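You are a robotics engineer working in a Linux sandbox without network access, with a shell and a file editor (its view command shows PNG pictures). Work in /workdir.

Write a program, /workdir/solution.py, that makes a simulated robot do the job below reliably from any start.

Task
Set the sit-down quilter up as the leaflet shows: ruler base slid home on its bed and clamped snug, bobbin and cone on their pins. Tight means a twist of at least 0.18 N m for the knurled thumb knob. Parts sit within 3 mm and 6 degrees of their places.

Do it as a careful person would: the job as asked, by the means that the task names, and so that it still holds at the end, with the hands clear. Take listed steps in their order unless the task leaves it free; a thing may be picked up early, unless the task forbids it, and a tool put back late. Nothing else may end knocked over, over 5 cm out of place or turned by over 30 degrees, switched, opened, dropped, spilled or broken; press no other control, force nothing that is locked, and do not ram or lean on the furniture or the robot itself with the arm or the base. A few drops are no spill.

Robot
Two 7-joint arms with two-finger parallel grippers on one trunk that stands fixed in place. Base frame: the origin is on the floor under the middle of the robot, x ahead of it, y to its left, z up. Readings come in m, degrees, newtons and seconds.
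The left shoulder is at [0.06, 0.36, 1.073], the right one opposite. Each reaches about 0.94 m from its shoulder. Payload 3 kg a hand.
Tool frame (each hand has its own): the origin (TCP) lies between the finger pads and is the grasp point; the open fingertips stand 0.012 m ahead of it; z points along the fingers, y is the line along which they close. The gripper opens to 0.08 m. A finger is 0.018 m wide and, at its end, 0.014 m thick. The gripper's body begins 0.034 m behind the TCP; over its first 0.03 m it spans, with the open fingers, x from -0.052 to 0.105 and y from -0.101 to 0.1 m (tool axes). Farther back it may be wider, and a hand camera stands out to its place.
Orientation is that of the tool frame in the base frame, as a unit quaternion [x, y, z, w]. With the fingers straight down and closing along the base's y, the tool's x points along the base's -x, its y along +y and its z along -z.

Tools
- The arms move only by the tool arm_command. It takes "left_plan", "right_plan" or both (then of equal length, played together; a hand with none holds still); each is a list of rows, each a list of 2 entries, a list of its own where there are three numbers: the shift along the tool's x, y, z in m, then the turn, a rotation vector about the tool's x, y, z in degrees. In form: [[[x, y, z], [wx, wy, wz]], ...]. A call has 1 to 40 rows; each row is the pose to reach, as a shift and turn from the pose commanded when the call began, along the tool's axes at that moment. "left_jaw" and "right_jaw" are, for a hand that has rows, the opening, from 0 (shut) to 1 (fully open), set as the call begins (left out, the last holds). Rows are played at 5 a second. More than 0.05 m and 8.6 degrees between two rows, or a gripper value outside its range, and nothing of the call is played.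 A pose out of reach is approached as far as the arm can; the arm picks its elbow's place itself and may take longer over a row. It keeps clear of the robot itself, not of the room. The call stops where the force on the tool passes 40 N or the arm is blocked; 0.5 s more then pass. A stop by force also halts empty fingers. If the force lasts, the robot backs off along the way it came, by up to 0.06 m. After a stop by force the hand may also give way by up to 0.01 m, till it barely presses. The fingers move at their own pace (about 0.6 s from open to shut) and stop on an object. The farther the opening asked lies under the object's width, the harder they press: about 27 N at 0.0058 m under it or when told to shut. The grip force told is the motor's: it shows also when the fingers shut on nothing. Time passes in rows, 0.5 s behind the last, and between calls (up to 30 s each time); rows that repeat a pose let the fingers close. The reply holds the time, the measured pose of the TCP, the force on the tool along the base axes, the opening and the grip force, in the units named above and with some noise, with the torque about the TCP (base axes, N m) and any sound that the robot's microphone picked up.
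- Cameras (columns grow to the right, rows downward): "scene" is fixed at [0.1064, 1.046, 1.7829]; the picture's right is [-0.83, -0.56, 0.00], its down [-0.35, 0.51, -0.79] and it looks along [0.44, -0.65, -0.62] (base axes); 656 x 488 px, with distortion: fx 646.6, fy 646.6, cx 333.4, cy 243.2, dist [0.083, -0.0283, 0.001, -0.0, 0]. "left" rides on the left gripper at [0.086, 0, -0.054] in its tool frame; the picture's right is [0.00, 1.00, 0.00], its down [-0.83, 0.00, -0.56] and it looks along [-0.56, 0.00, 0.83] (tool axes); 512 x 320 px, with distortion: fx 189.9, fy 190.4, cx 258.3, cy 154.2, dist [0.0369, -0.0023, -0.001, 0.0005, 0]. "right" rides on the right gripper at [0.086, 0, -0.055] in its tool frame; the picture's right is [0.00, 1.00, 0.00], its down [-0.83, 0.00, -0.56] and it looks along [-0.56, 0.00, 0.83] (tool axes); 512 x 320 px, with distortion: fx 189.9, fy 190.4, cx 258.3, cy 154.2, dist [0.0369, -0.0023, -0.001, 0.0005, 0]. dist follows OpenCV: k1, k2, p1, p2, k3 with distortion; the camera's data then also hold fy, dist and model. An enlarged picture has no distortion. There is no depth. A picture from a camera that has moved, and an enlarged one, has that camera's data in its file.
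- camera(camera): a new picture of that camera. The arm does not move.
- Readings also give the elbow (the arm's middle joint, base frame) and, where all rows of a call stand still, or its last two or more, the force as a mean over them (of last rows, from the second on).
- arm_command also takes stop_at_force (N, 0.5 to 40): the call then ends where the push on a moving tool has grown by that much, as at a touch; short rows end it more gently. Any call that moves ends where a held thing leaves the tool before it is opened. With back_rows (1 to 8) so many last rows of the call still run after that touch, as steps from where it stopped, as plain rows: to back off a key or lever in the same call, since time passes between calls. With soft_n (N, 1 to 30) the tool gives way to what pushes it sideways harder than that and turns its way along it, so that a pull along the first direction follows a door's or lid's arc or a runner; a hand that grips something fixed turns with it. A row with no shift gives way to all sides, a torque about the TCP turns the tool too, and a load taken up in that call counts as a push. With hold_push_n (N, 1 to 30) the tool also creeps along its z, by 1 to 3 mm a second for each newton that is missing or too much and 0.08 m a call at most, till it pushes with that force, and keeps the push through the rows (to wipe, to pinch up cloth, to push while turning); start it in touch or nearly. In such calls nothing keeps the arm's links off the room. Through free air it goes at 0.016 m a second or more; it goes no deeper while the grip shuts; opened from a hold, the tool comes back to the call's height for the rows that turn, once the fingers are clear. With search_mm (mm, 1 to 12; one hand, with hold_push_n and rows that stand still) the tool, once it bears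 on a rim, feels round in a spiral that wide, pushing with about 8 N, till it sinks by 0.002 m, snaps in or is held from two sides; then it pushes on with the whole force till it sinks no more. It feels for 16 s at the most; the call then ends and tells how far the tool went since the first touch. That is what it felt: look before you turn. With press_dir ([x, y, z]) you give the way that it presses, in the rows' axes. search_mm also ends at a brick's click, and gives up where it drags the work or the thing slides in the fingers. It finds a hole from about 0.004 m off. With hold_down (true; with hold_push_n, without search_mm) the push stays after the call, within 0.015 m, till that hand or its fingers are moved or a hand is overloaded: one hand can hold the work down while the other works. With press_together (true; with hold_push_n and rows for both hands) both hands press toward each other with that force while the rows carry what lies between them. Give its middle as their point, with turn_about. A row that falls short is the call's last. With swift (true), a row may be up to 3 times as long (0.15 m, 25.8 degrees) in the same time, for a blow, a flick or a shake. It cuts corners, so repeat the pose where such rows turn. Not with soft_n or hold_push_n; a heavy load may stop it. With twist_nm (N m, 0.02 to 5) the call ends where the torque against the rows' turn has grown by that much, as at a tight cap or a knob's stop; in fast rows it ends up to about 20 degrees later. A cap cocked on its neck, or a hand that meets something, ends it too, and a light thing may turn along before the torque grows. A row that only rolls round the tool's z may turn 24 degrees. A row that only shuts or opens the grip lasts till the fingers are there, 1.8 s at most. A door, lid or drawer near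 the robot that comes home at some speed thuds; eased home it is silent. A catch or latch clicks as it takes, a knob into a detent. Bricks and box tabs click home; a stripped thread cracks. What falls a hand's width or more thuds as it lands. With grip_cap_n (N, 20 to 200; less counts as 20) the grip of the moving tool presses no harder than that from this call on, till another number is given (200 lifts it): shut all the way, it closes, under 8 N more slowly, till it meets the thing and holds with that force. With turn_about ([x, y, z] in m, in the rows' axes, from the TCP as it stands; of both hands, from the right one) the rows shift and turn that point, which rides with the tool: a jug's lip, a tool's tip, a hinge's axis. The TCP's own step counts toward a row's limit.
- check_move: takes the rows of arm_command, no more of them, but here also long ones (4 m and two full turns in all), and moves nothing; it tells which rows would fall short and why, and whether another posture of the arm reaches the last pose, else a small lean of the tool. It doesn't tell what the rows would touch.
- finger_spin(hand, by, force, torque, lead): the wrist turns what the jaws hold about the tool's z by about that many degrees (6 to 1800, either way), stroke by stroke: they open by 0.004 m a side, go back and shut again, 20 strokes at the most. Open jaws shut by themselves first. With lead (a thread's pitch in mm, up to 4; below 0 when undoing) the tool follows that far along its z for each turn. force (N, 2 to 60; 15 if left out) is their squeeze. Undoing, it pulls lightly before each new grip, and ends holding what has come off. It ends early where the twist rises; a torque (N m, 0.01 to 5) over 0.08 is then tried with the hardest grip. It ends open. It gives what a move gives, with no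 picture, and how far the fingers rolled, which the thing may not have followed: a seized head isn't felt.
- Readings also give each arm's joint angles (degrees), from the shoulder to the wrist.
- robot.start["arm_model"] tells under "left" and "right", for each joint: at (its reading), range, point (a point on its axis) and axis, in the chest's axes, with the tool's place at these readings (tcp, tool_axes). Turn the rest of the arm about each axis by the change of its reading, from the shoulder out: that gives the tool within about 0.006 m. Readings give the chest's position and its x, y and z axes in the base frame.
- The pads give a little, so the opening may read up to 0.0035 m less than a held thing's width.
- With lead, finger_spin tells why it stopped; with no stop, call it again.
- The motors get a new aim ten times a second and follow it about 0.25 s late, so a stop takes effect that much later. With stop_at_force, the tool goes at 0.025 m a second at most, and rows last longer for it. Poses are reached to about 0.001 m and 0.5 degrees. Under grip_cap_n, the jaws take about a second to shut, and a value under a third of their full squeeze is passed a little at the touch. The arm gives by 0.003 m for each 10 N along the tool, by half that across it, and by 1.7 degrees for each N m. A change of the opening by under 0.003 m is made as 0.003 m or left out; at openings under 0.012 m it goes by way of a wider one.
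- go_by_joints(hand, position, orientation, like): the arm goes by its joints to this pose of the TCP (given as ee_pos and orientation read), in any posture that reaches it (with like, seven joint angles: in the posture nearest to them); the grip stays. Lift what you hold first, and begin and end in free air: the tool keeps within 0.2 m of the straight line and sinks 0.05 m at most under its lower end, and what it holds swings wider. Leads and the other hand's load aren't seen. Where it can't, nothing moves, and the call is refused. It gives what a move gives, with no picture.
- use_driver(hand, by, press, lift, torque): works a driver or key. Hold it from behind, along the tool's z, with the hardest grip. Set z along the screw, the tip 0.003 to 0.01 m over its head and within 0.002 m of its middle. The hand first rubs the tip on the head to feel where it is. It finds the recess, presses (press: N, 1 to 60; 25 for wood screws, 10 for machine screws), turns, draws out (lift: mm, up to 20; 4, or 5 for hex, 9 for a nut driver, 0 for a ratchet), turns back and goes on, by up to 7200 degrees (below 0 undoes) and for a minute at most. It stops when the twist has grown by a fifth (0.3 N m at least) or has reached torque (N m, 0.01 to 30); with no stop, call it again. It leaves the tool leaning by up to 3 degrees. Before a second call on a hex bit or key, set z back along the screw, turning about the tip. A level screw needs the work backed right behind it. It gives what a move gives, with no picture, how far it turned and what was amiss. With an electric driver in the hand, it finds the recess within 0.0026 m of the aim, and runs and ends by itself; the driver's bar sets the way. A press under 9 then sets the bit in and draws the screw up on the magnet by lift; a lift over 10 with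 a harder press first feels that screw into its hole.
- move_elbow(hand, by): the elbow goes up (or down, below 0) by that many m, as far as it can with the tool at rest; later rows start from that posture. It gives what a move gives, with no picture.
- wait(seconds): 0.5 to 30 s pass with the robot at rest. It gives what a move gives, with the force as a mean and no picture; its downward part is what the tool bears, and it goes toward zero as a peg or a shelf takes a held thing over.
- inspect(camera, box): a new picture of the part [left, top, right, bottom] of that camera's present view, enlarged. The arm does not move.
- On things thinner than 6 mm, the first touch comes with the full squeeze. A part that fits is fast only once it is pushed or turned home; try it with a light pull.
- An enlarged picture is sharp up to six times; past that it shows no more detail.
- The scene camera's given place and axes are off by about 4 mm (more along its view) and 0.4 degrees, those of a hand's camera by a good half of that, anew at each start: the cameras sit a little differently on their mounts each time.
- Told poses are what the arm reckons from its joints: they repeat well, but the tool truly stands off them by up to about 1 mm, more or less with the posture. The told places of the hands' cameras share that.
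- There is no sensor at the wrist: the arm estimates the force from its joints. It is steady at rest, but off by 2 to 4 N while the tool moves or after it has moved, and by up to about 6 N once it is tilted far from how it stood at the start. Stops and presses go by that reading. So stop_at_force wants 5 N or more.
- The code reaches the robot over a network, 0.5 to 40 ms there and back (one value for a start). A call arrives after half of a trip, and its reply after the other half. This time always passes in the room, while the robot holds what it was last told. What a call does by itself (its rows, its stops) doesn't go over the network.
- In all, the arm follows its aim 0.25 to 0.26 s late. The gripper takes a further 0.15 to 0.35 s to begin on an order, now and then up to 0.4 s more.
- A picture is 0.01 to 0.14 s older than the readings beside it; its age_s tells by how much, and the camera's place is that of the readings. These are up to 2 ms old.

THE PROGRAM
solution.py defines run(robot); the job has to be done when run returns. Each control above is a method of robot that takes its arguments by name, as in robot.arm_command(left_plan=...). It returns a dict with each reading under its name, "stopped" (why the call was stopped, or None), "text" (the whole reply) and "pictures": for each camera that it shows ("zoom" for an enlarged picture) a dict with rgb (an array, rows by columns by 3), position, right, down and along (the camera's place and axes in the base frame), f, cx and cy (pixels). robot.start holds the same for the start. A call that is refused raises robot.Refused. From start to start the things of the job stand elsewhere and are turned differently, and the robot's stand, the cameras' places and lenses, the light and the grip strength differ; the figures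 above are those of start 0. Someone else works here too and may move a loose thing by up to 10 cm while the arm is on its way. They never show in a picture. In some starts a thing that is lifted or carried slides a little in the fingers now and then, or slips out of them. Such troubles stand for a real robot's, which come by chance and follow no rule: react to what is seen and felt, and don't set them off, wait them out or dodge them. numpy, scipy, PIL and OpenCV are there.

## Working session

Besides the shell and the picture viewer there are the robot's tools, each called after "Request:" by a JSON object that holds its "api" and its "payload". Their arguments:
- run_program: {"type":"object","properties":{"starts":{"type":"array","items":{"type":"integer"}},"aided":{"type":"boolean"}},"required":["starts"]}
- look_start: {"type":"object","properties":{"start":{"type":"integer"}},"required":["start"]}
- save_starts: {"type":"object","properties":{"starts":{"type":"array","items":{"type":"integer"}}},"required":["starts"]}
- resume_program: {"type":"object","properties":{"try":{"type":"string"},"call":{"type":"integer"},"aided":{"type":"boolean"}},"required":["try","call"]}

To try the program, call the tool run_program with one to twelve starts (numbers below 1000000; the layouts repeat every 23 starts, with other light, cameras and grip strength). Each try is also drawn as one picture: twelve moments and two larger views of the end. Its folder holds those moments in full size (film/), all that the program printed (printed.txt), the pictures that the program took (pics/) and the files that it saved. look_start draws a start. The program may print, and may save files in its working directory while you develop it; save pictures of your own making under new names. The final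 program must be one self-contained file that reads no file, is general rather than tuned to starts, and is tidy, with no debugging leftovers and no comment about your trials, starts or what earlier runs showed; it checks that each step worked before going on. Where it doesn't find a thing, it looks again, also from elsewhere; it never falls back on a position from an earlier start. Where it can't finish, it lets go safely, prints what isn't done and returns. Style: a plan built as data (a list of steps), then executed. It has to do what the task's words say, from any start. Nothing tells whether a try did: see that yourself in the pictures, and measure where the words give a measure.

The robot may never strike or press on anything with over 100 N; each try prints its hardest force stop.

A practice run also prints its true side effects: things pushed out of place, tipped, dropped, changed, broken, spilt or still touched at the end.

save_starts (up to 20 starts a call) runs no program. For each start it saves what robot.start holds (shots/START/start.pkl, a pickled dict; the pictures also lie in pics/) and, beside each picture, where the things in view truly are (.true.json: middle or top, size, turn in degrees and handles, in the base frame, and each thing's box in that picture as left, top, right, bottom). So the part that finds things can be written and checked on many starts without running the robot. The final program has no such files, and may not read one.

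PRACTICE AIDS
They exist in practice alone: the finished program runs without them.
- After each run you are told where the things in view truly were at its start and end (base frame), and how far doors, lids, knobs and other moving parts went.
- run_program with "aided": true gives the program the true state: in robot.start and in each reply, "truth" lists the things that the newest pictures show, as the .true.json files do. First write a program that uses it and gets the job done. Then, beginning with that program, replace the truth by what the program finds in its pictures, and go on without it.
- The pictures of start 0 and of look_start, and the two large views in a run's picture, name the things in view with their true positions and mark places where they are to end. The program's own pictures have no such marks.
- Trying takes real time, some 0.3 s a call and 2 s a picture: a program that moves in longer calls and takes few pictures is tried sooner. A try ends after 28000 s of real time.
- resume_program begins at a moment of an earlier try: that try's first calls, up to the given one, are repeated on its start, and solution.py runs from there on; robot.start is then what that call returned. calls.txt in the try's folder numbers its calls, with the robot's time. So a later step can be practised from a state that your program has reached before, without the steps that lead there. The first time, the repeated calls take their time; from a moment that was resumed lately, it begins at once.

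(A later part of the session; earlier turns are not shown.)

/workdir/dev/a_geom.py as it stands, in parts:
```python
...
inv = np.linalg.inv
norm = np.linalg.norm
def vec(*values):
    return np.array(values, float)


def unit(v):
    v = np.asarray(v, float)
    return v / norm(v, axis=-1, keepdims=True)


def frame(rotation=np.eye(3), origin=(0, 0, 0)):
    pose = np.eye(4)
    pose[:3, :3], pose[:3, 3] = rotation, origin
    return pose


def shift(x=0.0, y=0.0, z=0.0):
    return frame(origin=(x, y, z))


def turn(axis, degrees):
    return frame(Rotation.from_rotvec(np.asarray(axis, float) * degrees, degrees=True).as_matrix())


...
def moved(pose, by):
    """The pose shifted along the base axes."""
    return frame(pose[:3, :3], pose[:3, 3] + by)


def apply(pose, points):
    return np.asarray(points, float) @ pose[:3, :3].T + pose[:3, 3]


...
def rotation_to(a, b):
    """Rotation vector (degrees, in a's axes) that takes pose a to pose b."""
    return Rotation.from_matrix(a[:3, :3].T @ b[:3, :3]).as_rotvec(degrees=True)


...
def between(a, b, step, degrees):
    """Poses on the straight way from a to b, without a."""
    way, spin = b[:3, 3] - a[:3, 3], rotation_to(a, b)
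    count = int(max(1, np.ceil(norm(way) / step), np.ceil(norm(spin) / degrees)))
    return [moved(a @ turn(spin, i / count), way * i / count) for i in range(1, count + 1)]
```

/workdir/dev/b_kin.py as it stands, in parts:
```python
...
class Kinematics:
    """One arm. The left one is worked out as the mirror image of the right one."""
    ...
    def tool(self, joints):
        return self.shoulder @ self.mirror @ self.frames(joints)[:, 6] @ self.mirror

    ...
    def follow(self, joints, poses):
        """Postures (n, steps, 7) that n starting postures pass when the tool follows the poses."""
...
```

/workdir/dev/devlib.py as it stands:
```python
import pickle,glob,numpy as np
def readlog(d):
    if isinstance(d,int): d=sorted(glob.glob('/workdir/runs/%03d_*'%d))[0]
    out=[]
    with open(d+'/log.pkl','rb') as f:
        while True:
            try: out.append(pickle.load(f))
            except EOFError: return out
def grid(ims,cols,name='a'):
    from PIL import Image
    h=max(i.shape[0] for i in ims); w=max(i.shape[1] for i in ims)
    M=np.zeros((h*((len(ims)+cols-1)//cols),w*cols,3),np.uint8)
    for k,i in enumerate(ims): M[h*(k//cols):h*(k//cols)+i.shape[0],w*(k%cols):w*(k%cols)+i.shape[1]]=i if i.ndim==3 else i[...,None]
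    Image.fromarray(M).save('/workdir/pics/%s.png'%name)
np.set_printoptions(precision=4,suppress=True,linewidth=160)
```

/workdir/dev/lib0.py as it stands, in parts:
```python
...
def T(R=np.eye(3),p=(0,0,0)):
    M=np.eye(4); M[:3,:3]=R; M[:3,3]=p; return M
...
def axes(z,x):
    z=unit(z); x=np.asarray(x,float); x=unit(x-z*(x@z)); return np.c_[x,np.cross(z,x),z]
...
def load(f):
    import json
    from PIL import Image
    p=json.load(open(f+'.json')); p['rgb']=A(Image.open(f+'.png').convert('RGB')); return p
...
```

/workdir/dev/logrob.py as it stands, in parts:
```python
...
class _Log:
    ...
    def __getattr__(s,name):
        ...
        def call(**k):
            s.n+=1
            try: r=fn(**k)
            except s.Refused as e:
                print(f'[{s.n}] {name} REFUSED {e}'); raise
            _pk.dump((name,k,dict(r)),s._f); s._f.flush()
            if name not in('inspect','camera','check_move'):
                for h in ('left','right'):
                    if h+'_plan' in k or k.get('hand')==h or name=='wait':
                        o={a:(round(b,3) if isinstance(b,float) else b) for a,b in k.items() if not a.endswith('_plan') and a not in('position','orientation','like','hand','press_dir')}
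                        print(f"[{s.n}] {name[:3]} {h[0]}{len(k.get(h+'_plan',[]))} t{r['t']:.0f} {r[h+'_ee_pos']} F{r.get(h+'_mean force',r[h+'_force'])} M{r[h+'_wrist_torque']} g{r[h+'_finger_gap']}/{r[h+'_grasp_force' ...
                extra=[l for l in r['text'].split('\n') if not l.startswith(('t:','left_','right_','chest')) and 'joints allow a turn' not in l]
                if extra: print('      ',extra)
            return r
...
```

View /workdir/pics/a.png

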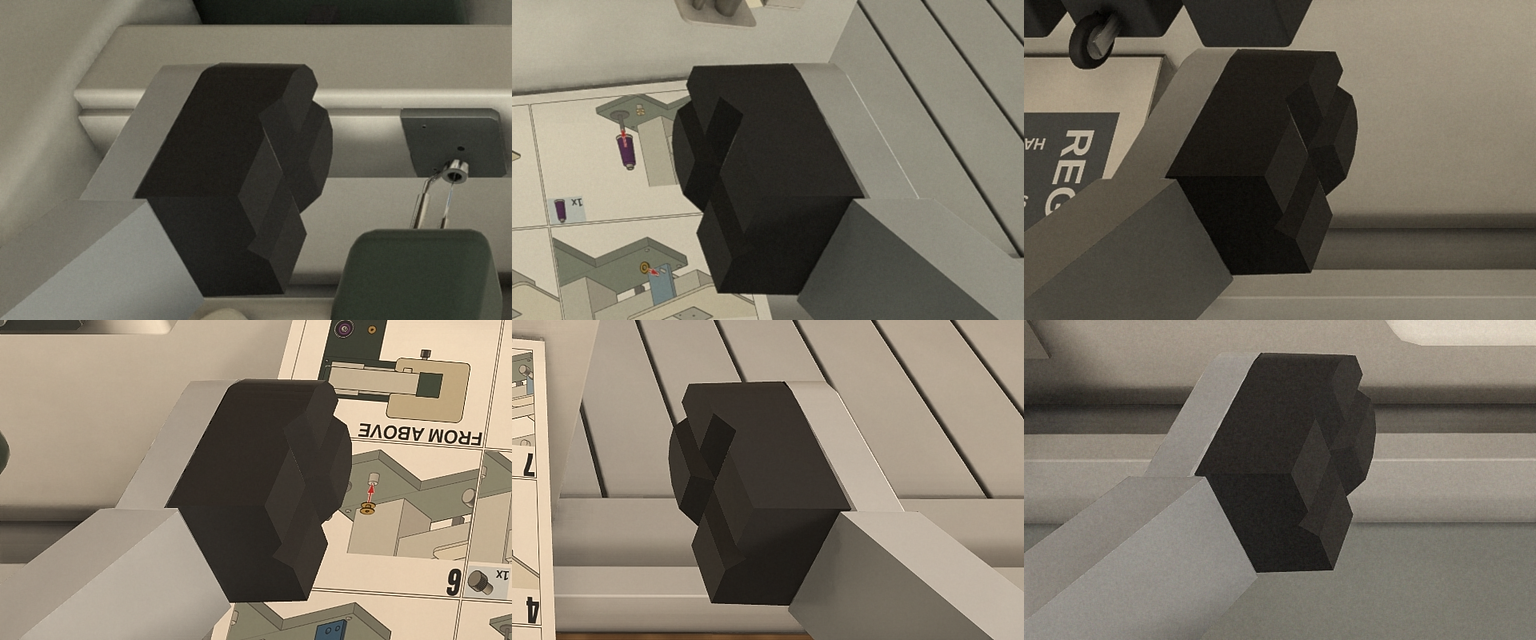

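```bash
cd /workdir/dev; cat > c_vis.py <<'E'


# ---------------------------------------------------------------- shapes

class Block:
    """A box, or with corner = its half width a cylinder: for clearances and lines of sight."""

    def __init__(self, low, high, corner=0.0, pose=np.eye(4)):
        low, high = np.minimum(low, high), np.maximum(low, high)
        self.pose, self.half, self.corner = pose @ shift(*(low + high) / 2), (high - low) / 2, corner

    def at(self, pose):
        return Block(-self.half, self.half, self.corner, pose @ self.pose)

    def distance(self, points):
        over = np.abs(apply(inv(self.pose), points)) - self.half
        flat = over[..., :2] + self.corner
        side = norm(np.maximum(flat, 0), axis=-1) + np.minimum(flat.max(-1), 0) - self.corner
        both = np.stack([side, over[..., 2]], -1)
        return norm(np.maximum(both, 0), axis=-1) + np.minimum(both.max(-1), 0)

    def hides(self, eye, points):
        start = apply(inv(self.pose), eye)
        way = apply(inv(self.pose), points) - start + 1e-12
        a, b = (-self.half - start) / way, (self.half - start) / way
        enter, leave = np.minimum(a, b).max(-1), np.maximum(a, b).min(-1)
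        return (enter < leave) & (leave > 0) & (enter < 1)


def post(radius, bottom, top, pose=np.eye(4)):
    return Block((-radius, -radius, bottom), (radius, radius, top), radius, pose)


def prism(corners, bottom, top):
    """A solid between two rings of points; the corners go counter-clockwise."""
    return np.array([[(x, y, z) for x, y in corners] for z in (bottom, top)])


def round_solid(radius, bottom, top, top_radius=None, at=(0, 0)):
    angles = np.linspace(0, 2 * np.pi, 48, endpoint=False)
    ring = np.c_[np.cos(angles), np.sin(angles)]
    return np.array([np.c_[ring * r + at, np.full(48, z)]
                     for r, z in ((radius, bottom), (top_radius or radius, top))])


def rounded(corners, radii):
    """The outline with its right-angled corners rounded off."""
    corners, outline = np.array(corners, float), []
    for i, radius in enumerate(np.broadcast_to(radii, len(corners))):
        back, on = unit(corners[i - 1] - corners[i]), unit(corners[(i + 1) % len(corners)] - corners[i])
        angles = np.linspace(0, np.pi / 2, 7 if radius else 1)
        outline += [corners[i] + radius * (back * (1 - np.sin(a)) + on * (1 - np.cos(a))) for a in angles]
    return outline


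def rectangle(x0, y0, x1, y1):
    return [(x0, y0), (x1, y0), (x1, y1), (x0, y1)]


# ---------------------------------------------------------------- pictures

class View:
    """An undistorted picture with the pose of its camera."""

    def __init__(self, picture, pose, hiders=()):
        self.rgb = np.asarray(picture["rgb"], np.float32)
        self.f, self.centre = picture["f"], vec(picture["cx"], picture["cy"])
        self.pose, self.eye, self.hiders = pose, pose[:3, 3], list(hiders)
        self.size = vec(*self.rgb.shape[1::-1])
        self.cache = {}

    def depth(self, points):
        return (points - self.eye) @ self.pose[:3, 2]

    def project(self, points):
        local = (points - self.eye) @ self.pose[:3, :3]
        return self.f * local[..., :2] / np.maximum(local[..., 2:], 1e-3) + self.centre

    def rays(self, pixels):
        flat = (np.asarray(pixels, float) - self.centre) / self.f
        return np.concatenate([flat, np.ones(flat.shape[:-1] + (1,))], -1) @ self.pose[:3, :3].T

    def at_height(self, pixels, z):
        rays = self.rays(pixels)
        return self.eye + rays * (z - self.eye[2]) / np.minimum(rays[..., 2:], -1e-3)

    def shows(self, points, hiders=(), border=3):
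        pixels = self.project(points)
        seen = np.all((pixels > border) & (pixels < self.size - 1 - border), -1)
        for block in self.hiders + list(hiders):
            seen &= ~block.hides(self.eye, points)
        return seen

    def layer(self, tint, blur):
        """The picture, or one tint of it, smoothed."""
        key = tint, round(max(blur, 0.7), 1)
        if key not in self.cache:
            smooth = cv2.GaussianBlur(self.rgb, (0, 0), key[1])
            self.cache[key] = smooth if tint is None else tint(*np.moveaxis(smooth + 6, -1, 0))
        return self.cache[key]

    def sample(self, tint, blur, pixels):
        pixels = np.asarray(pixels, np.float32)
        return cv2.remap(self.layer(tint, blur), pixels[..., 0], pixels[..., 1], cv2.INTER_LINEAR,
                         borderMode=cv2.BORDER_REPLICATE)


def dark(r, g, b):
    return -0.3 * np.log(r + g + b)


def bright(r, g, b):
    return -dark(r, g, b)


def cream(r, g, b):
    return 4 * ((r + g) / 2 - b) / (r + g + b) + 0.5 * bright(r, g, b)


def blue(r, g, b):
    return (b - r) / (r + g + b)


def yellow(r, g, b):
    return (3 * g - r - 2 * b) / (r + g + b) / 2


def brassy(r, g, b):
    return (r - b) / (r + g + b)


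def purple(r, g, b):
    return (r + b - 2 * g) / (r + g + b)


class Outline:
    """The silhouette of some solids. The tint is stronger within it; None is any contrast."""

    def __init__(self, solids, tint, hiders=(), keep=None):
        self.solids, self.tint, self.hiders, self.keep = solids, tint, hiders, keep

    def edges(self, pose, view, spacing):
        """Points of the outline (the thing's frame) and its outward normals in the picture."""
        eye = apply(inv(pose), view.eye)
        mask = np.zeros(view.rgb.shape[:2], np.uint8)
        starts, ends = [], []
        for low, high in self.solids:
            low_next, high_next = np.roll(low, -1, 0), np.roll(high, -1, 0)
            up = np.cross(low, low_next).sum(0)
            side = np.sum(np.cross(low_next - low, high - low) * (eye - low), 1) > 0
            for a, b, contour in ((low, low_next, side != (up @ (eye - low[0]) < 0)),
                                  (high, high_next, side != (up @ (eye - high[0]) > 0)),
                                  (low, high, side != np.roll(side, 1))):
                starts.append(a[contour])
                ends.append(b[contour])
            for face in [low, high, *np.stack([low, low_next, high_next, high], 1)]:
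                corners = np.clip(view.project(apply(pose, face)), -4000, 4000)
                cv2.fillPoly(mask, [np.round(corners * 8).astype(np.int32)], 1, shift=3)
        points, normals = sample_lines(np.vstack(starts), np.vstack(ends), pose, view, spacing)
        pixels = view.project(apply(pose, points))
        ahead, behind = (ndimage.map_coordinates(mask, (pixels + way * normals).T[::-1], order=0).astype(int)
                         for way in (2, -2))
        keep = (ahead != behind) & (self.keep(points) if self.keep else True)
        return points[keep], (normals * (behind - ahead)[:, None])[keep]


class Lines:
    """Straight edges, each as its two ends and a direction that leads away from the tint."""

    def __init__(self, lines, tint, hiders=()):
        self.lines, self.tint, self.hiders = np.array(lines, float), tint, hiders

    def edges(self, pose, view, spacing):
        found = []
        for start, end, outward in self.lines:
            points, normals = sample_lines(start[None], end[None], pose, view, spacing)
            away = view.project(apply(pose, points + 1e-4 * outward)) - view.project(apply(pose, points))
            found.append((points, normals * np.sign(np.sum(away * normals, 1))[:, None]))
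        return tuple(np.vstack(part) for part in zip(*found))


def sample_lines(starts, ends, pose, view, spacing):
    way = view.project(apply(pose, ends)) - view.project(apply(pose, starts)) + 1e-9
    total = np.r_[0, np.cumsum(np.minimum(norm(way, axis=1), 1500))]
    along = np.interp(np.arange(spacing / 2, total[-1], spacing), total, np.arange(len(total)))
    line = along.astype(int)
    points = starts[line] + (ends - starts)[line] * (along - line)[:, None]
    return points, unit(way[line])[:, ::-1] * (1, -1)


def visible_edges(feature, pose, view, spacing, hiders):
    points, normals = feature.edges(pose, view, spacing)
    seen = view.shows(apply(pose, points), [block.at(pose) for block in feature.hiders] + list(hiders))
    return points[seen], normals[seen]


def find_edges(view, tint, pixels, normals, reach):
    """For each point, how far along its normal an edge lies (pixels), and how clear it is (0 to 1)."""
    step = max(reach / 8, 0.5)
    offsets = np.arange(-round(reach / step) - 2, round(reach / step) + 3) * step
    across = normals[:, None, ::-1] * (1, -1) * max(1.5, step)
    line = pixels[:, None] + offsets[:, None] * normals[:, None]
    colour = sum(view.sample(None, step, line + k * across) for k in (-1, 0, 1)) / 3
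    contrast = norm(colour[:, 2:] - colour[:, :-2], axis=-1) / (colour[:, 1:-1].mean(-1) + 40) / 4
    slope = contrast
    if tint is not None:
        level = sum(view.sample(tint, step, line + k * across) for k in (-1, 0, 1)) / 3
        slope = np.maximum(level[:, :-2] - level[:, 2:], 0)
    peak = (slope[:, 1:-1] >= slope[:, :-2]) & (slope[:, 1:-1] >= slope[:, 2:])
    best = np.argmax(peak * slope[:, 1:-1] * np.exp(-0.7 * (offsets[2:-2] / reach) ** 2), 1) + 1
    rows = np.arange(len(pixels))
    clear = np.clip(peak[rows, best - 1] * slope[rows, best] / (0.02 * min(step, 1)), 0, 1)
    if step <= 0.5:
        near = np.clip(best[:, None] + np.arange(-2, 3), 1, slope.shape[1] - 2)
        best, slope = near[rows, np.argmax(contrast[rows[:, None], near], 1)], contrast
    before, at, after = (slope[rows, best + k] for k in (-1, 0, 1))
    fraction = np.clip(0.5 * (after - before) / np.maximum(2 * at - before - after, 1e-9), -0.5, 0.5)
    return offsets[best + 1] + fraction * step, clear


def fit(features, pose, views, freedom, reach=0.004, hiders=()):
    """Refines a pose on the edges in the views.

    freedom is how far it may be off: three lengths and three angles, in its own axes.
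    Returns the pose and the share of its outline that the pictures bear out.
    """
    prior = 1 / np.maximum(np.r_[freedom[:3], np.radians(freedom[3:])], 1e-7) ** 2
    first, share = pose, 0.0
    for scale in (1, 1, 0.6, 0.35, 0.2, 0, 0):
        slopes, errors, weights, widths = [], [], [], []
        for view, feature in itertools.product(views, features):
            points, normals = visible_edges(feature, pose, view, 4, hiders)
            if not len(points):
                continue
            world = apply(pose, points)
            width = max(2.5, scale * reach * view.f / np.median(view.depth(world)))
            pixels = view.project(world)
            error, clear = find_edges(view, feature.tint, pixels, normals, width)
            local = np.c_[normals, -np.sum(normals * (pixels - view.centre), 1) / view.f]
            pull = (local * view.f / view.depth(world)[:, None]) @ view.pose[:3, :3].T @ pose[:3, :3]
            slopes.append(np.c_[pull, np.cross(points, pull)])
            errors.append(error)
            weights.append(clear)
            widths.append(np.full(len(error), width))
        if sum(map(len, errors)) < 12:
            return first, 0.0
        slopes, errors, weights, widths = map(np.concatenate, (slopes, errors, weights, widths))
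        off = np.r_[apply(inv(first), pose[:3, 3]), np.radians(rotation_to(first, pose))]
        change = np.zeros(6)
        for tolerance in (1.0, 0.5, 0.3, 0.25):
            weight = weights / (1 + ((errors - slopes @ change) / (tolerance * widths)) ** 2) ** 2 / widths ** 2
            change = np.linalg.solve(slopes.T * weight @ slopes + np.diag(prior),
                                     slopes.T @ (weight * errors) - prior * off)
        pose = pose @ shift(*change[:3]) @ turn(change[3:], np.degrees(1))
        share = np.mean(weights * (np.abs(errors - slopes @ change) < 1.3))
    return pose, share


def scan(features, view, rests, offsets, width, hiders=()):
    """The best of the rest poses shifted by any of the offsets, as (score, pose)."""
    best = 0.0, rests[0]
    for rest in rests:
        total, count = np.zeros(len(offsets)), 0
        scale = view.f / view.depth(rest[:3, 3])
        for feature in features:
            points, normals = feature.edges(rest, view, 1.5 * width * scale)
            world = apply(rest, points)
            seen = np.ones(len(points), bool)
            for block in [block.at(rest) for block in feature.hiders] + list(hiders):
                seen &= ~block.hides(view.eye, world)
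            if not seen.any():
                continue
            pixels = view.project(world[seen] + offsets[:, None])
            inner, outer = (view.sample(feature.tint, width * scale / 2, pixels + way * normals[seen])
                            for way in (-width * scale, width * scale))
            step = norm(inner - outer, axis=-1) / 600 if feature.tint is None else inner - outer
            inside = np.all((pixels > 0) & (pixels < view.size), -1)
            total, count = total + (np.tanh(step / 0.06) * inside).sum(1), count + seen.sum()
        if count and total.max() / count > best[0]:
            best = total.max() / count, moved(rest, offsets[total.argmax()])
    return best


def grid(*ranges):
    """All combinations of (first, last, step) along x, y and z."""
    return np.array(list(itertools.product(*(np.arange(a, b + 1e-9, step) for a, b, step in ranges))))


def camera_pose(picture):
    return frame(Rotation.from_matrix(np.c_[picture["right"], picture["down"], picture["along"]]).as_matrix(),
                 picture["position"])
E
cat >> devlib.py <<'E'
import cv2
def draw(G,view,features,pose,hiders=(),k=1,im=None):
    im=cv2.resize(view.rgb.astype(np.uint8),None,fx=k,fy=k,interpolation=cv2.INTER_CUBIC) if im is None else im
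    for f in features:
        p,n=G['visible_edges'](f,pose,view,4,hiders)
        for u in (view.project(G['apply'](pose,p))+0.5)*k-0.5:
            im[int(round(u[1])),int(round(u[0]))]=(255,0,0)
            if k>1: im[int(round(u[1]))+1,int(round(u[0]))]=(255,0,0)
    return im
def toolpose(G,r,h): return G['frame'](G['Rotation'].from_quat(r[h+'_orientation']).as_matrix(),r[h+'_ee_pos'])
E
cat > t5.py <<'E'
from devlib import *
exec(''.join(open(f).read() for f in('a_geom.py','c_vis.py')))
G=globals()
MOUNT=frame(np.c_[Y,-vec(np.cos(np.radians(34.2)),0,np.sin(np.radians(34.2))),vec(-np.sin(np.radians(34.2)),0,np.cos(np.radians(34.2)))],(0.0856,0,-0.0546))
def padlines(p):
    # p: e1 y at two ends, e2 y at two ends, tip z, rear z
    out=[]
    for s in(-1,1):
        out+=[[(0.0088,s*p[0],-0.005),(0.0088,s*p[1],0.007),(0,s,0)],
              [(0.007,s*p[2],-0.0065),(-0.007,s*p[3],-0.0065),(0,s,0)],
              [(0.0075,s*0.0415,p[4]),(0.0075,s*0.047,p[4]),(0,0,1)],
              [(-0.0088,s*0.0415,p[5]),(-0.0088,s*0.047,p[5]),(0,0,-1)]]
    return out
data=[]
for i in range(12):
    L=readlog(f'../runs/007_start{i}')
    for k,h in((1,'left'),(3,'right')):
        data.append([View(L[k+j][2]['pictures']['zoom'],MOUNT) for j in(0,1)])
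v=data[0][0]
def onplane(v,uv,ax,c):
    r=v.rays(uv); return v.eye+r*(c-v.eye[ax])/r[ax]
for uv in[(135,197),(200,76),(222,64),(305,65)]: print(onplane(v,uv,0,0.0088))
for uv in[(147,198),(203,296),(288,293)]: print(onplane(v,uv,2,-0.0065))
v=data[0][1]
for uv in[(353,197),(285,70),(280,65),(181,66)]: print(onplane(v,uv,0,0.0088))
for uv in[(340,198),(297,294),(207,293)]: print(onplane(v,uv,2,-0.0065))
E
python3 t5.py
```

```text
[ 0.0088 -0.0509 -0.0072]
[ 0.0088 -0.0511  0.0065]
[ 0.0088 -0.0494  0.0081]
[ 0.0088 -0.0405  0.0079]
[ 0.0075 -0.0506 -0.0065]
[-0.0104 -0.0508 -0.0065]
[-0.0098 -0.0417 -0.0065]
[ 0.0088  0.0484 -0.0071]
[0.0088 0.0482 0.0073]
[0.0088 0.0479 0.008 ]
[0.0088 0.0373 0.0078]
[ 0.0076  0.0479 -0.0065]
[-0.0099  0.049  -0.0065]
[-0.0097  0.0395 -0.0065]
```

```bash
cd /workdir/dev; python3 - <<'E'
s=open('t5.py').read()
s=s[:s.index('def padlines')]+'''
def padlines(p):
    out=[]
    for s in(-1,1):
        out+=[[(0.0088,s*p[0],-0.005),(0.0088,s*p[1],0.005),(0,s,0)],
              [(0.006,s*p[2],-0.0068),(-0.008,s*p[3],-0.0068),(0,s,0)],
              [(0.0078,s*0.0405,p[4]),(0.0078,s*0.047,p[4]),(0,0,1)],
              [(-0.0088,s*0.0415,p[5]),(-0.0088,s*0.047,p[5]),(0,0,-1)]]
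    return out
'''+s[s.index('data=[]'):s.index('v=data[0][0]')]+'''
from scipy.optimize import least_squares
p=np.array([0.0496,0.0496,0.0492,0.0498,0.0086,-0.0072])
FREE=vec(.002,.002,.002,.15,.15,.15)
for it in range(4):
    F=[Lines(padlines(p),dark)]
    poses=[];obs=[]
    for vs in data:
        # freedom about the camera
        Fc=[Lines([[apply(inv(MOUNT),a),apply(inv(MOUNT),b),MOUNT[:3,:3].T@c] for a,b,c in padlines(p)],dark)]
        P,sh=fit(Fc,MOUNT,vs,FREE,reach=0.004); P,sh=fit(Fc,P,vs,FREE,reach=0.001) if sh<0.6 else (P,sh)
        P=P@inv(MOUNT); poses.append((P,sh))
        for j,v in enumerate(vs):
            for k in range(4):
                pts,n=visible_edges(Lines([padlines(p)[4*j+k]],dark),P,v,4,())
                px=v.project(apply(P,pts)); e,c=find_edges(v,dark,px,n,3); obs.append((len(poses)-1,v,4*j+k,px+n*e[:,None],c))
    def res(x):
        Ls=np.array(padlines(x[:6]/1000)); out=[]; D=x[6:].reshape(-1,6)
        Ps=[MOUNT@shift(*d[:3]/1000)@turn(d[3:],1)@inv(MOUNT) for d in D]
        for i,v,k,px,c in obs:
            a,b=v.project(apply(Ps[i],Ls[k,:2])); n=unit(b-a)[::-1]*(1,-1); out.append(((px-a)@n*c)[::3]/0.6)
        return np.r_[np.concatenate(out),(D/[1.3,1.3,1.3,.13,.13,.13]).ravel()]
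    x0=np.r_[p*1000,np.concatenate([np.r_[(inv(MOUNT)@P@MOUNT)[:3,3]*1000,rotation_to(MOUNT,P@MOUNT)] for P,_ in poses])]
    r=least_squares(res,x0,loss='soft_l1',max_nfev=8); p=r.x[:6]/1000
    print(p*1000,np.round([s for _,s in poses],2),np.std(r.fun))
D=r.x[6:].reshape(-1,6); print(D.round(2)); print(D.mean(0),D.std(0),np.mean([P[:3,3] for P,_ in poses],0)*1000)
grid_=__import__('devlib').grid
grid_([draw(G,v,F,poses[i][0]) for i in (0,7,13) for v in data[i]],3)
'''
open('t5.py','w').write(s)
s=open('devlib.py').read()+"\nshow=grid\n"
open('devlib.py','w').write(s)
E
time python3 t5.py
```

```text
[49.594  49.5923 48.8461 49.3457  8.8156 -7.0373] [0.71 0.76 0.51 0.44 0.61 0.67 0.66 0.71 0.49 0.78 0.76 0.64 0.74 0.72 0.38 0.78 0.73 0.72 0.67 0.65 0.46 0.71 0.6  0.73] 1.0344394466488618
[49.6375 49.6404 48.7715 48.8077  8.9727 -6.9008] [0.79 0.83 0.51 0.43 0.64 0.78 0.82 0.79 0.48 0.87 0.8  0.82 0.86 0.82 0.31 0.84 0.81 0.81 0.74 0.79 0.41 0.77 0.68 0.78] 0.9425117225613698
[49.2836 49.2809 47.6102 47.5989  9.691  -6.0102] [0.96 1.   0.51 0.38 0.89 0.97 0.99 0.94 0.48 1.   1.   0.98 0.99 0.99 0.63 1.   0.99 1.   0.95 1.   0.45 0.98 0.89 0.97] 0.7948506094029306
[49.0711 49.0796 47.364  47.3257  9.6809 -5.9298] [0.94 0.98 0.51 0.45 0.86 0.97 0.99 0.96 0.53 0.99 0.99 0.97 0.99 0.99 0.62 0.99 0.99 0.99 0.94 0.99 0.98 0.99 0.87 0.95] 0.8535237473844545
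[[-0.67 -0.03 -1.83 -0.08 -0.3   0.13]
 [-2.17 -0.8   0.38  0.01 -0.01 -0.1 ]
 [-2.07 -1.19  1.32 -0.02  0.03  0.06]
 [ 0.9  -0.73  2.74  0.12 -0.36 -0.01]
 [-1.14 -2.58  0.66 -0.04 -0.21 -0.34]
 [ 3.85 -2.51  0.31 -0.06  0.17  0.01]
 [-0.5   0.63  1.69 -0.11  0.06  0.17]
 [-0.53 -1.83  3.02  0.05 -0.22 -0.08]
 [-2.37 -0.65  3.2  -0.01  0.   -0.03]
 [-1.48  1.01 -2.56 -0.09  0.   -0.07]
 [ 1.7  -0.83  1.86  0.1  -0.05  0.08]
 [ 0.07 -0.28 -0.14 -0.01  0.06 -0.18]
 [ 1.83 -0.92 -3.4  -0.01  0.28  0.13]
 [ 0.44 -1.85  1.81  0.05  0.01 -0.02]
 [ 0.16 -2.63  1.37  0.03  0.06  0.18]
 [-0.34 -0.21 -0.3   0.11 -0.06  0.09]
 [ 0.15 -1.68 -1.58  0.04 -0.02  0.06]
 [ 0.47 -0.97  2.25  0.06 -0.03 -0.11]
 [-0.76 -0.82 -1.6  -0.1  -0.19  0.11]
 [-0.07  0.25 -2.83  0.09 -0.06 -0.31]
 [ 0.47  0.65  5.1   0.05 -0.02  0.31]
 [-0.2  -0.09  4.33  0.03  0.02 -0.27]
 [-0.2  -0.81  1.05  0.04  0.1  -0.26]
 [-0.05 -1.46 -2.08  0.03 -0.08  0.06]]
[-0.1054 -0.8461  0.615   0.0115 -0.0339 -0.0171] [1.3248 0.9836 2.2506 0.0646 0.1393 0.1636] [ 0.0528 -0.1631  1.2619]
real	0m23.413s
user	0m24.831s
sys	0m1.073s
```

```bash
cd /workdir/dev; python3 - <<'E'
s=open('c_vis.py').read()
a=s.index('def scan'); b=s.index('def grid')
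s=s[:a]+'''def scan(features, views, rests, offsets, width, hiders=()):
    """The best of the rest poses shifted by any of the offsets, as (score, pose)."""
    best = 0.0, rests[0]
    for rest in rests:
        total, count = np.zeros(len(offsets)), 0
        for view, feature in itertools.product(views, features):
            span = width * view.f / norm(rests[0][:3, 3] - view.eye)
            points, normals = feature.edges(rest, view, 1.5 * span)
            world = apply(rest, points)
            seen = np.ones(len(points), bool)
            for block in [block.at(rest) for block in feature.hiders] + list(hiders):
                seen &= ~block.hides(view.eye, world)
            if not seen.any():
                continue
            pixels = view.project(world[seen] + offsets[:, None])
            inner, outer = (view.sample(feature.tint, span / 2, pixels + way * normals[seen])
                            for way in (-span, span))
            step = norm(inner - outer, axis=-1) / 600 if feature.tint is None else inner - outer
            inside = np.all((pixels > 0) & (pixels < view.size), -1)
            total, count = total + (np.tanh(step / 0.06) * inside).sum(1), count + seen.sum()
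        if count and total.max() / count > best[0]:
            best = total.max() / count, moved(rest, offsets[total.argmax()])
    return best


'''+s[b:]
open('c_vis.py','w').write(s)
s=open('t5.py').read()
s=s.replace("P,sh=fit(Fc,MOUNT,vs,FREE,reach=0.004); P,sh=fit(Fc,P,vs,FREE,reach=0.001) if sh<0.6 else (P,sh)",
"sc,P=scan(F,vs,[np.eye(4)],grid(*[(-.006,.006,.0006)]*3),0.0005) if it==0 else (0,old[len(poses)][0]); P,sh=fit(Fc,P@MOUNT,vs,FREE,reach=0.0008)")
s=s.replace("    poses=[];obs=[]","    old=poses if it else None; poses=[];obs=[]").replace("p=np.array([0.0496,0.0496,0.0492,0.0498,0.0086,-0.0072])","p=np.array([0.0491,0.0491,0.0474,0.0474,0.0097,-0.0059])").replace("max_nfev=8","max_nfev=40,x_scale='jac'").replace("range(4):\n    F","range(2):\n    F").replace("print(D.round(2)); ","")
open('t5.py','w').write(s)
E
time python3 t5.py
```

```text
[48.8355 48.844  47.3573 47.3338  9.3831 -6.1249] [0.92 0.98 0.99 0.95 0.87 0.94 0.95 0.94 0.95 0.98 0.99 0.95 0.97 0.98 0.94 0.99 0.95 0.99 0.89 0.99 0.96 0.99 0.86 0.94] 0.8663957221340551
[48.8393 48.8492 47.3517 47.334   9.3979 -6.124 ] [0.94 0.99 0.99 1.   0.93 1.   0.96 0.95 0.98 0.99 0.99 0.96 0.97 1.   0.98 1.   0.98 0.99 0.95 0.98 0.98 1.   0.89 0.95] 0.794738914016629
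[-0.0042 -0.9067  1.0499  0.0144 -0.0103 -0.0207] [1.2506 1.0081 3.0379 0.0637 0.1376 0.163 ] [ 0.1845 -0.0081  1.403 ]
real	0m15.874s
user	0m16.799s
sys	0m0.776s
```

View /workdir/pics/a.png

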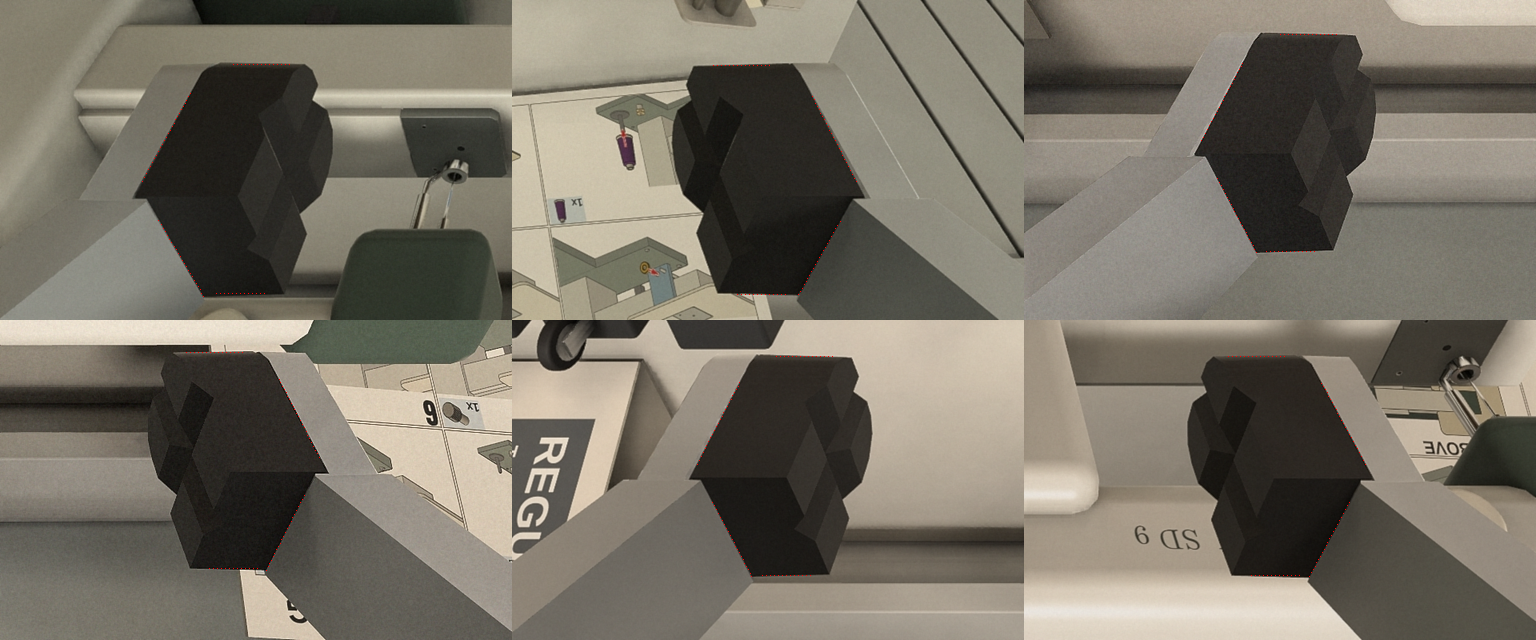

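```bash
cd /workdir/dev; cat > t6.py <<'E'
from devlib import *
exec(''.join(open(f).read() for f in('a_geom.py','b_kin.py','c_vis.py')))
s=pickle.load(open('../shots/0/start.pkl','rb'))
k=Kinematics(s,'left')
Q=np.array([[-7.8, 62.6, -4.9, 25.2, 0.0, 115.4, -11.1],[-9.6, 8.6, -3.6, 132.2, 8.6, 25.2, -20.4],[-26.9, 25.6, 1.3, 100.5, 17.7, 55.9, -80.2],[16.4, 16.0, -15.4, 117.5, -15.1, 42.5, 57.2],[11.0, 38.0, 2.1, 83.2, 3.4, 80.0, 11.6],[-0.1, 14.1, 13.4, 136.2, 32.4, 16.6, -15.9],[33.8, 12.6, -12.0, 123.5, -22.9, 20.4, 42.4],[104.6, 60.6, -75.9, 148.9, -22.7, -33.0, 85.6]])
for a,b in zip(Q[1:],Q[2:]):
    print(k.follow(a,between(k.tool(a)[0],k.tool(b)[0],0.02,4))[0,-1].round(0),b)
k=Kinematics(s,'right')
Q=np.array([[21.2, 28.3, 2.1, 109.3, -2.6, 40.2, 25.2],[39.9, 34.8, -10.0, 101.3, -13.7, 44.8, 67.3],[30.1, -15.1, -9.3, 130.8, -3.0, 64.1, 22.1],[79.4, -50.8, -58.5, 151.2, 25.4, 34.2, -86.2]])
for a,b in zip(Q,Q[1:]):
    print(k.follow(a,between(k.tool(a)[0],k.tool(b)[0],0.02,4))[0,-1].round(0),b)
import json,re
t=open('../runs/005_start0/printed.txt').read()
for i in (0,1,2):
    L=readlog(f'../runs/007_start{i}')
    for h,a,b in(('left',1,9),('right',3,12)):
        print([ (inv(toolpose(globals(),r,h))@camera_pose(L[j][2]['pictures']['zoom']))[:3,3]*1000 for r,j in((L[0][2],a),(L[8][2],b))])
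E
python3 t6.py
```

```text
[-27.  26.   1. 100.  18.  56. -80.] [-26.9  25.6   1.3 100.5  17.7  55.9 -80.2]
[ 17.  16. -16. 118. -15.  42.  57.] [ 16.4  16.  -15.4 117.5 -15.1  42.5  57.2]
[11. 38.  2. 83.  3. 80. 12.] [11.  38.   2.1 83.2  3.4 80.  11.6]
[  0.  14.  13. 136.  32.  17. -16.] [ -0.1  14.1  13.4 136.2  32.4  16.6 -15.9]
[ 34.  13. -12. 124. -23.  20.  42.] [ 33.8  12.6 -12.  123.5 -22.9  20.4  42.4]
[  63.   14.  -35.  136. -131.   24.  158.] [104.6  60.6 -75.9 148.9 -22.7 -33.   85.6]
[ 40.  35. -10. 101. -14.  45.  67.] [ 39.9  34.8 -10.  101.3 -13.7  44.8  67.3]
[ 31. -15. -10. 131.  -3.  64.  22.] [ 30.1 -15.1  -9.3 130.8  -3.   64.1  22.1]
[ 79. -50. -58. 151.  28.  35. -88.] [ 79.4 -50.8 -58.5 151.2  25.4  34.2 -86.2]
[array([ 84.9,  -0.2, -54.4]), array([ 85. ,  -0.1, -54.3])]
[array([ 85.6,   0.6, -54.6]), array([ 85.6,   0.6, -54.6])]
[array([ 85.9094,   0.6   , -54.6283]), array([ 85.5751,   0.4249, -54.4129])]
[array([ 86.2007,  -0.2184, -54.6007]), array([ 86.0005,  -0.1188, -54.6005])]
[array([ 85.3912,   0.4   , -54.4709]), array([ 85.3285,   0.3   , -54.489 ])]
[array([ 86.1,  -0.2, -54.6]), array([ 86. ,   0.1, -54.6])]
```

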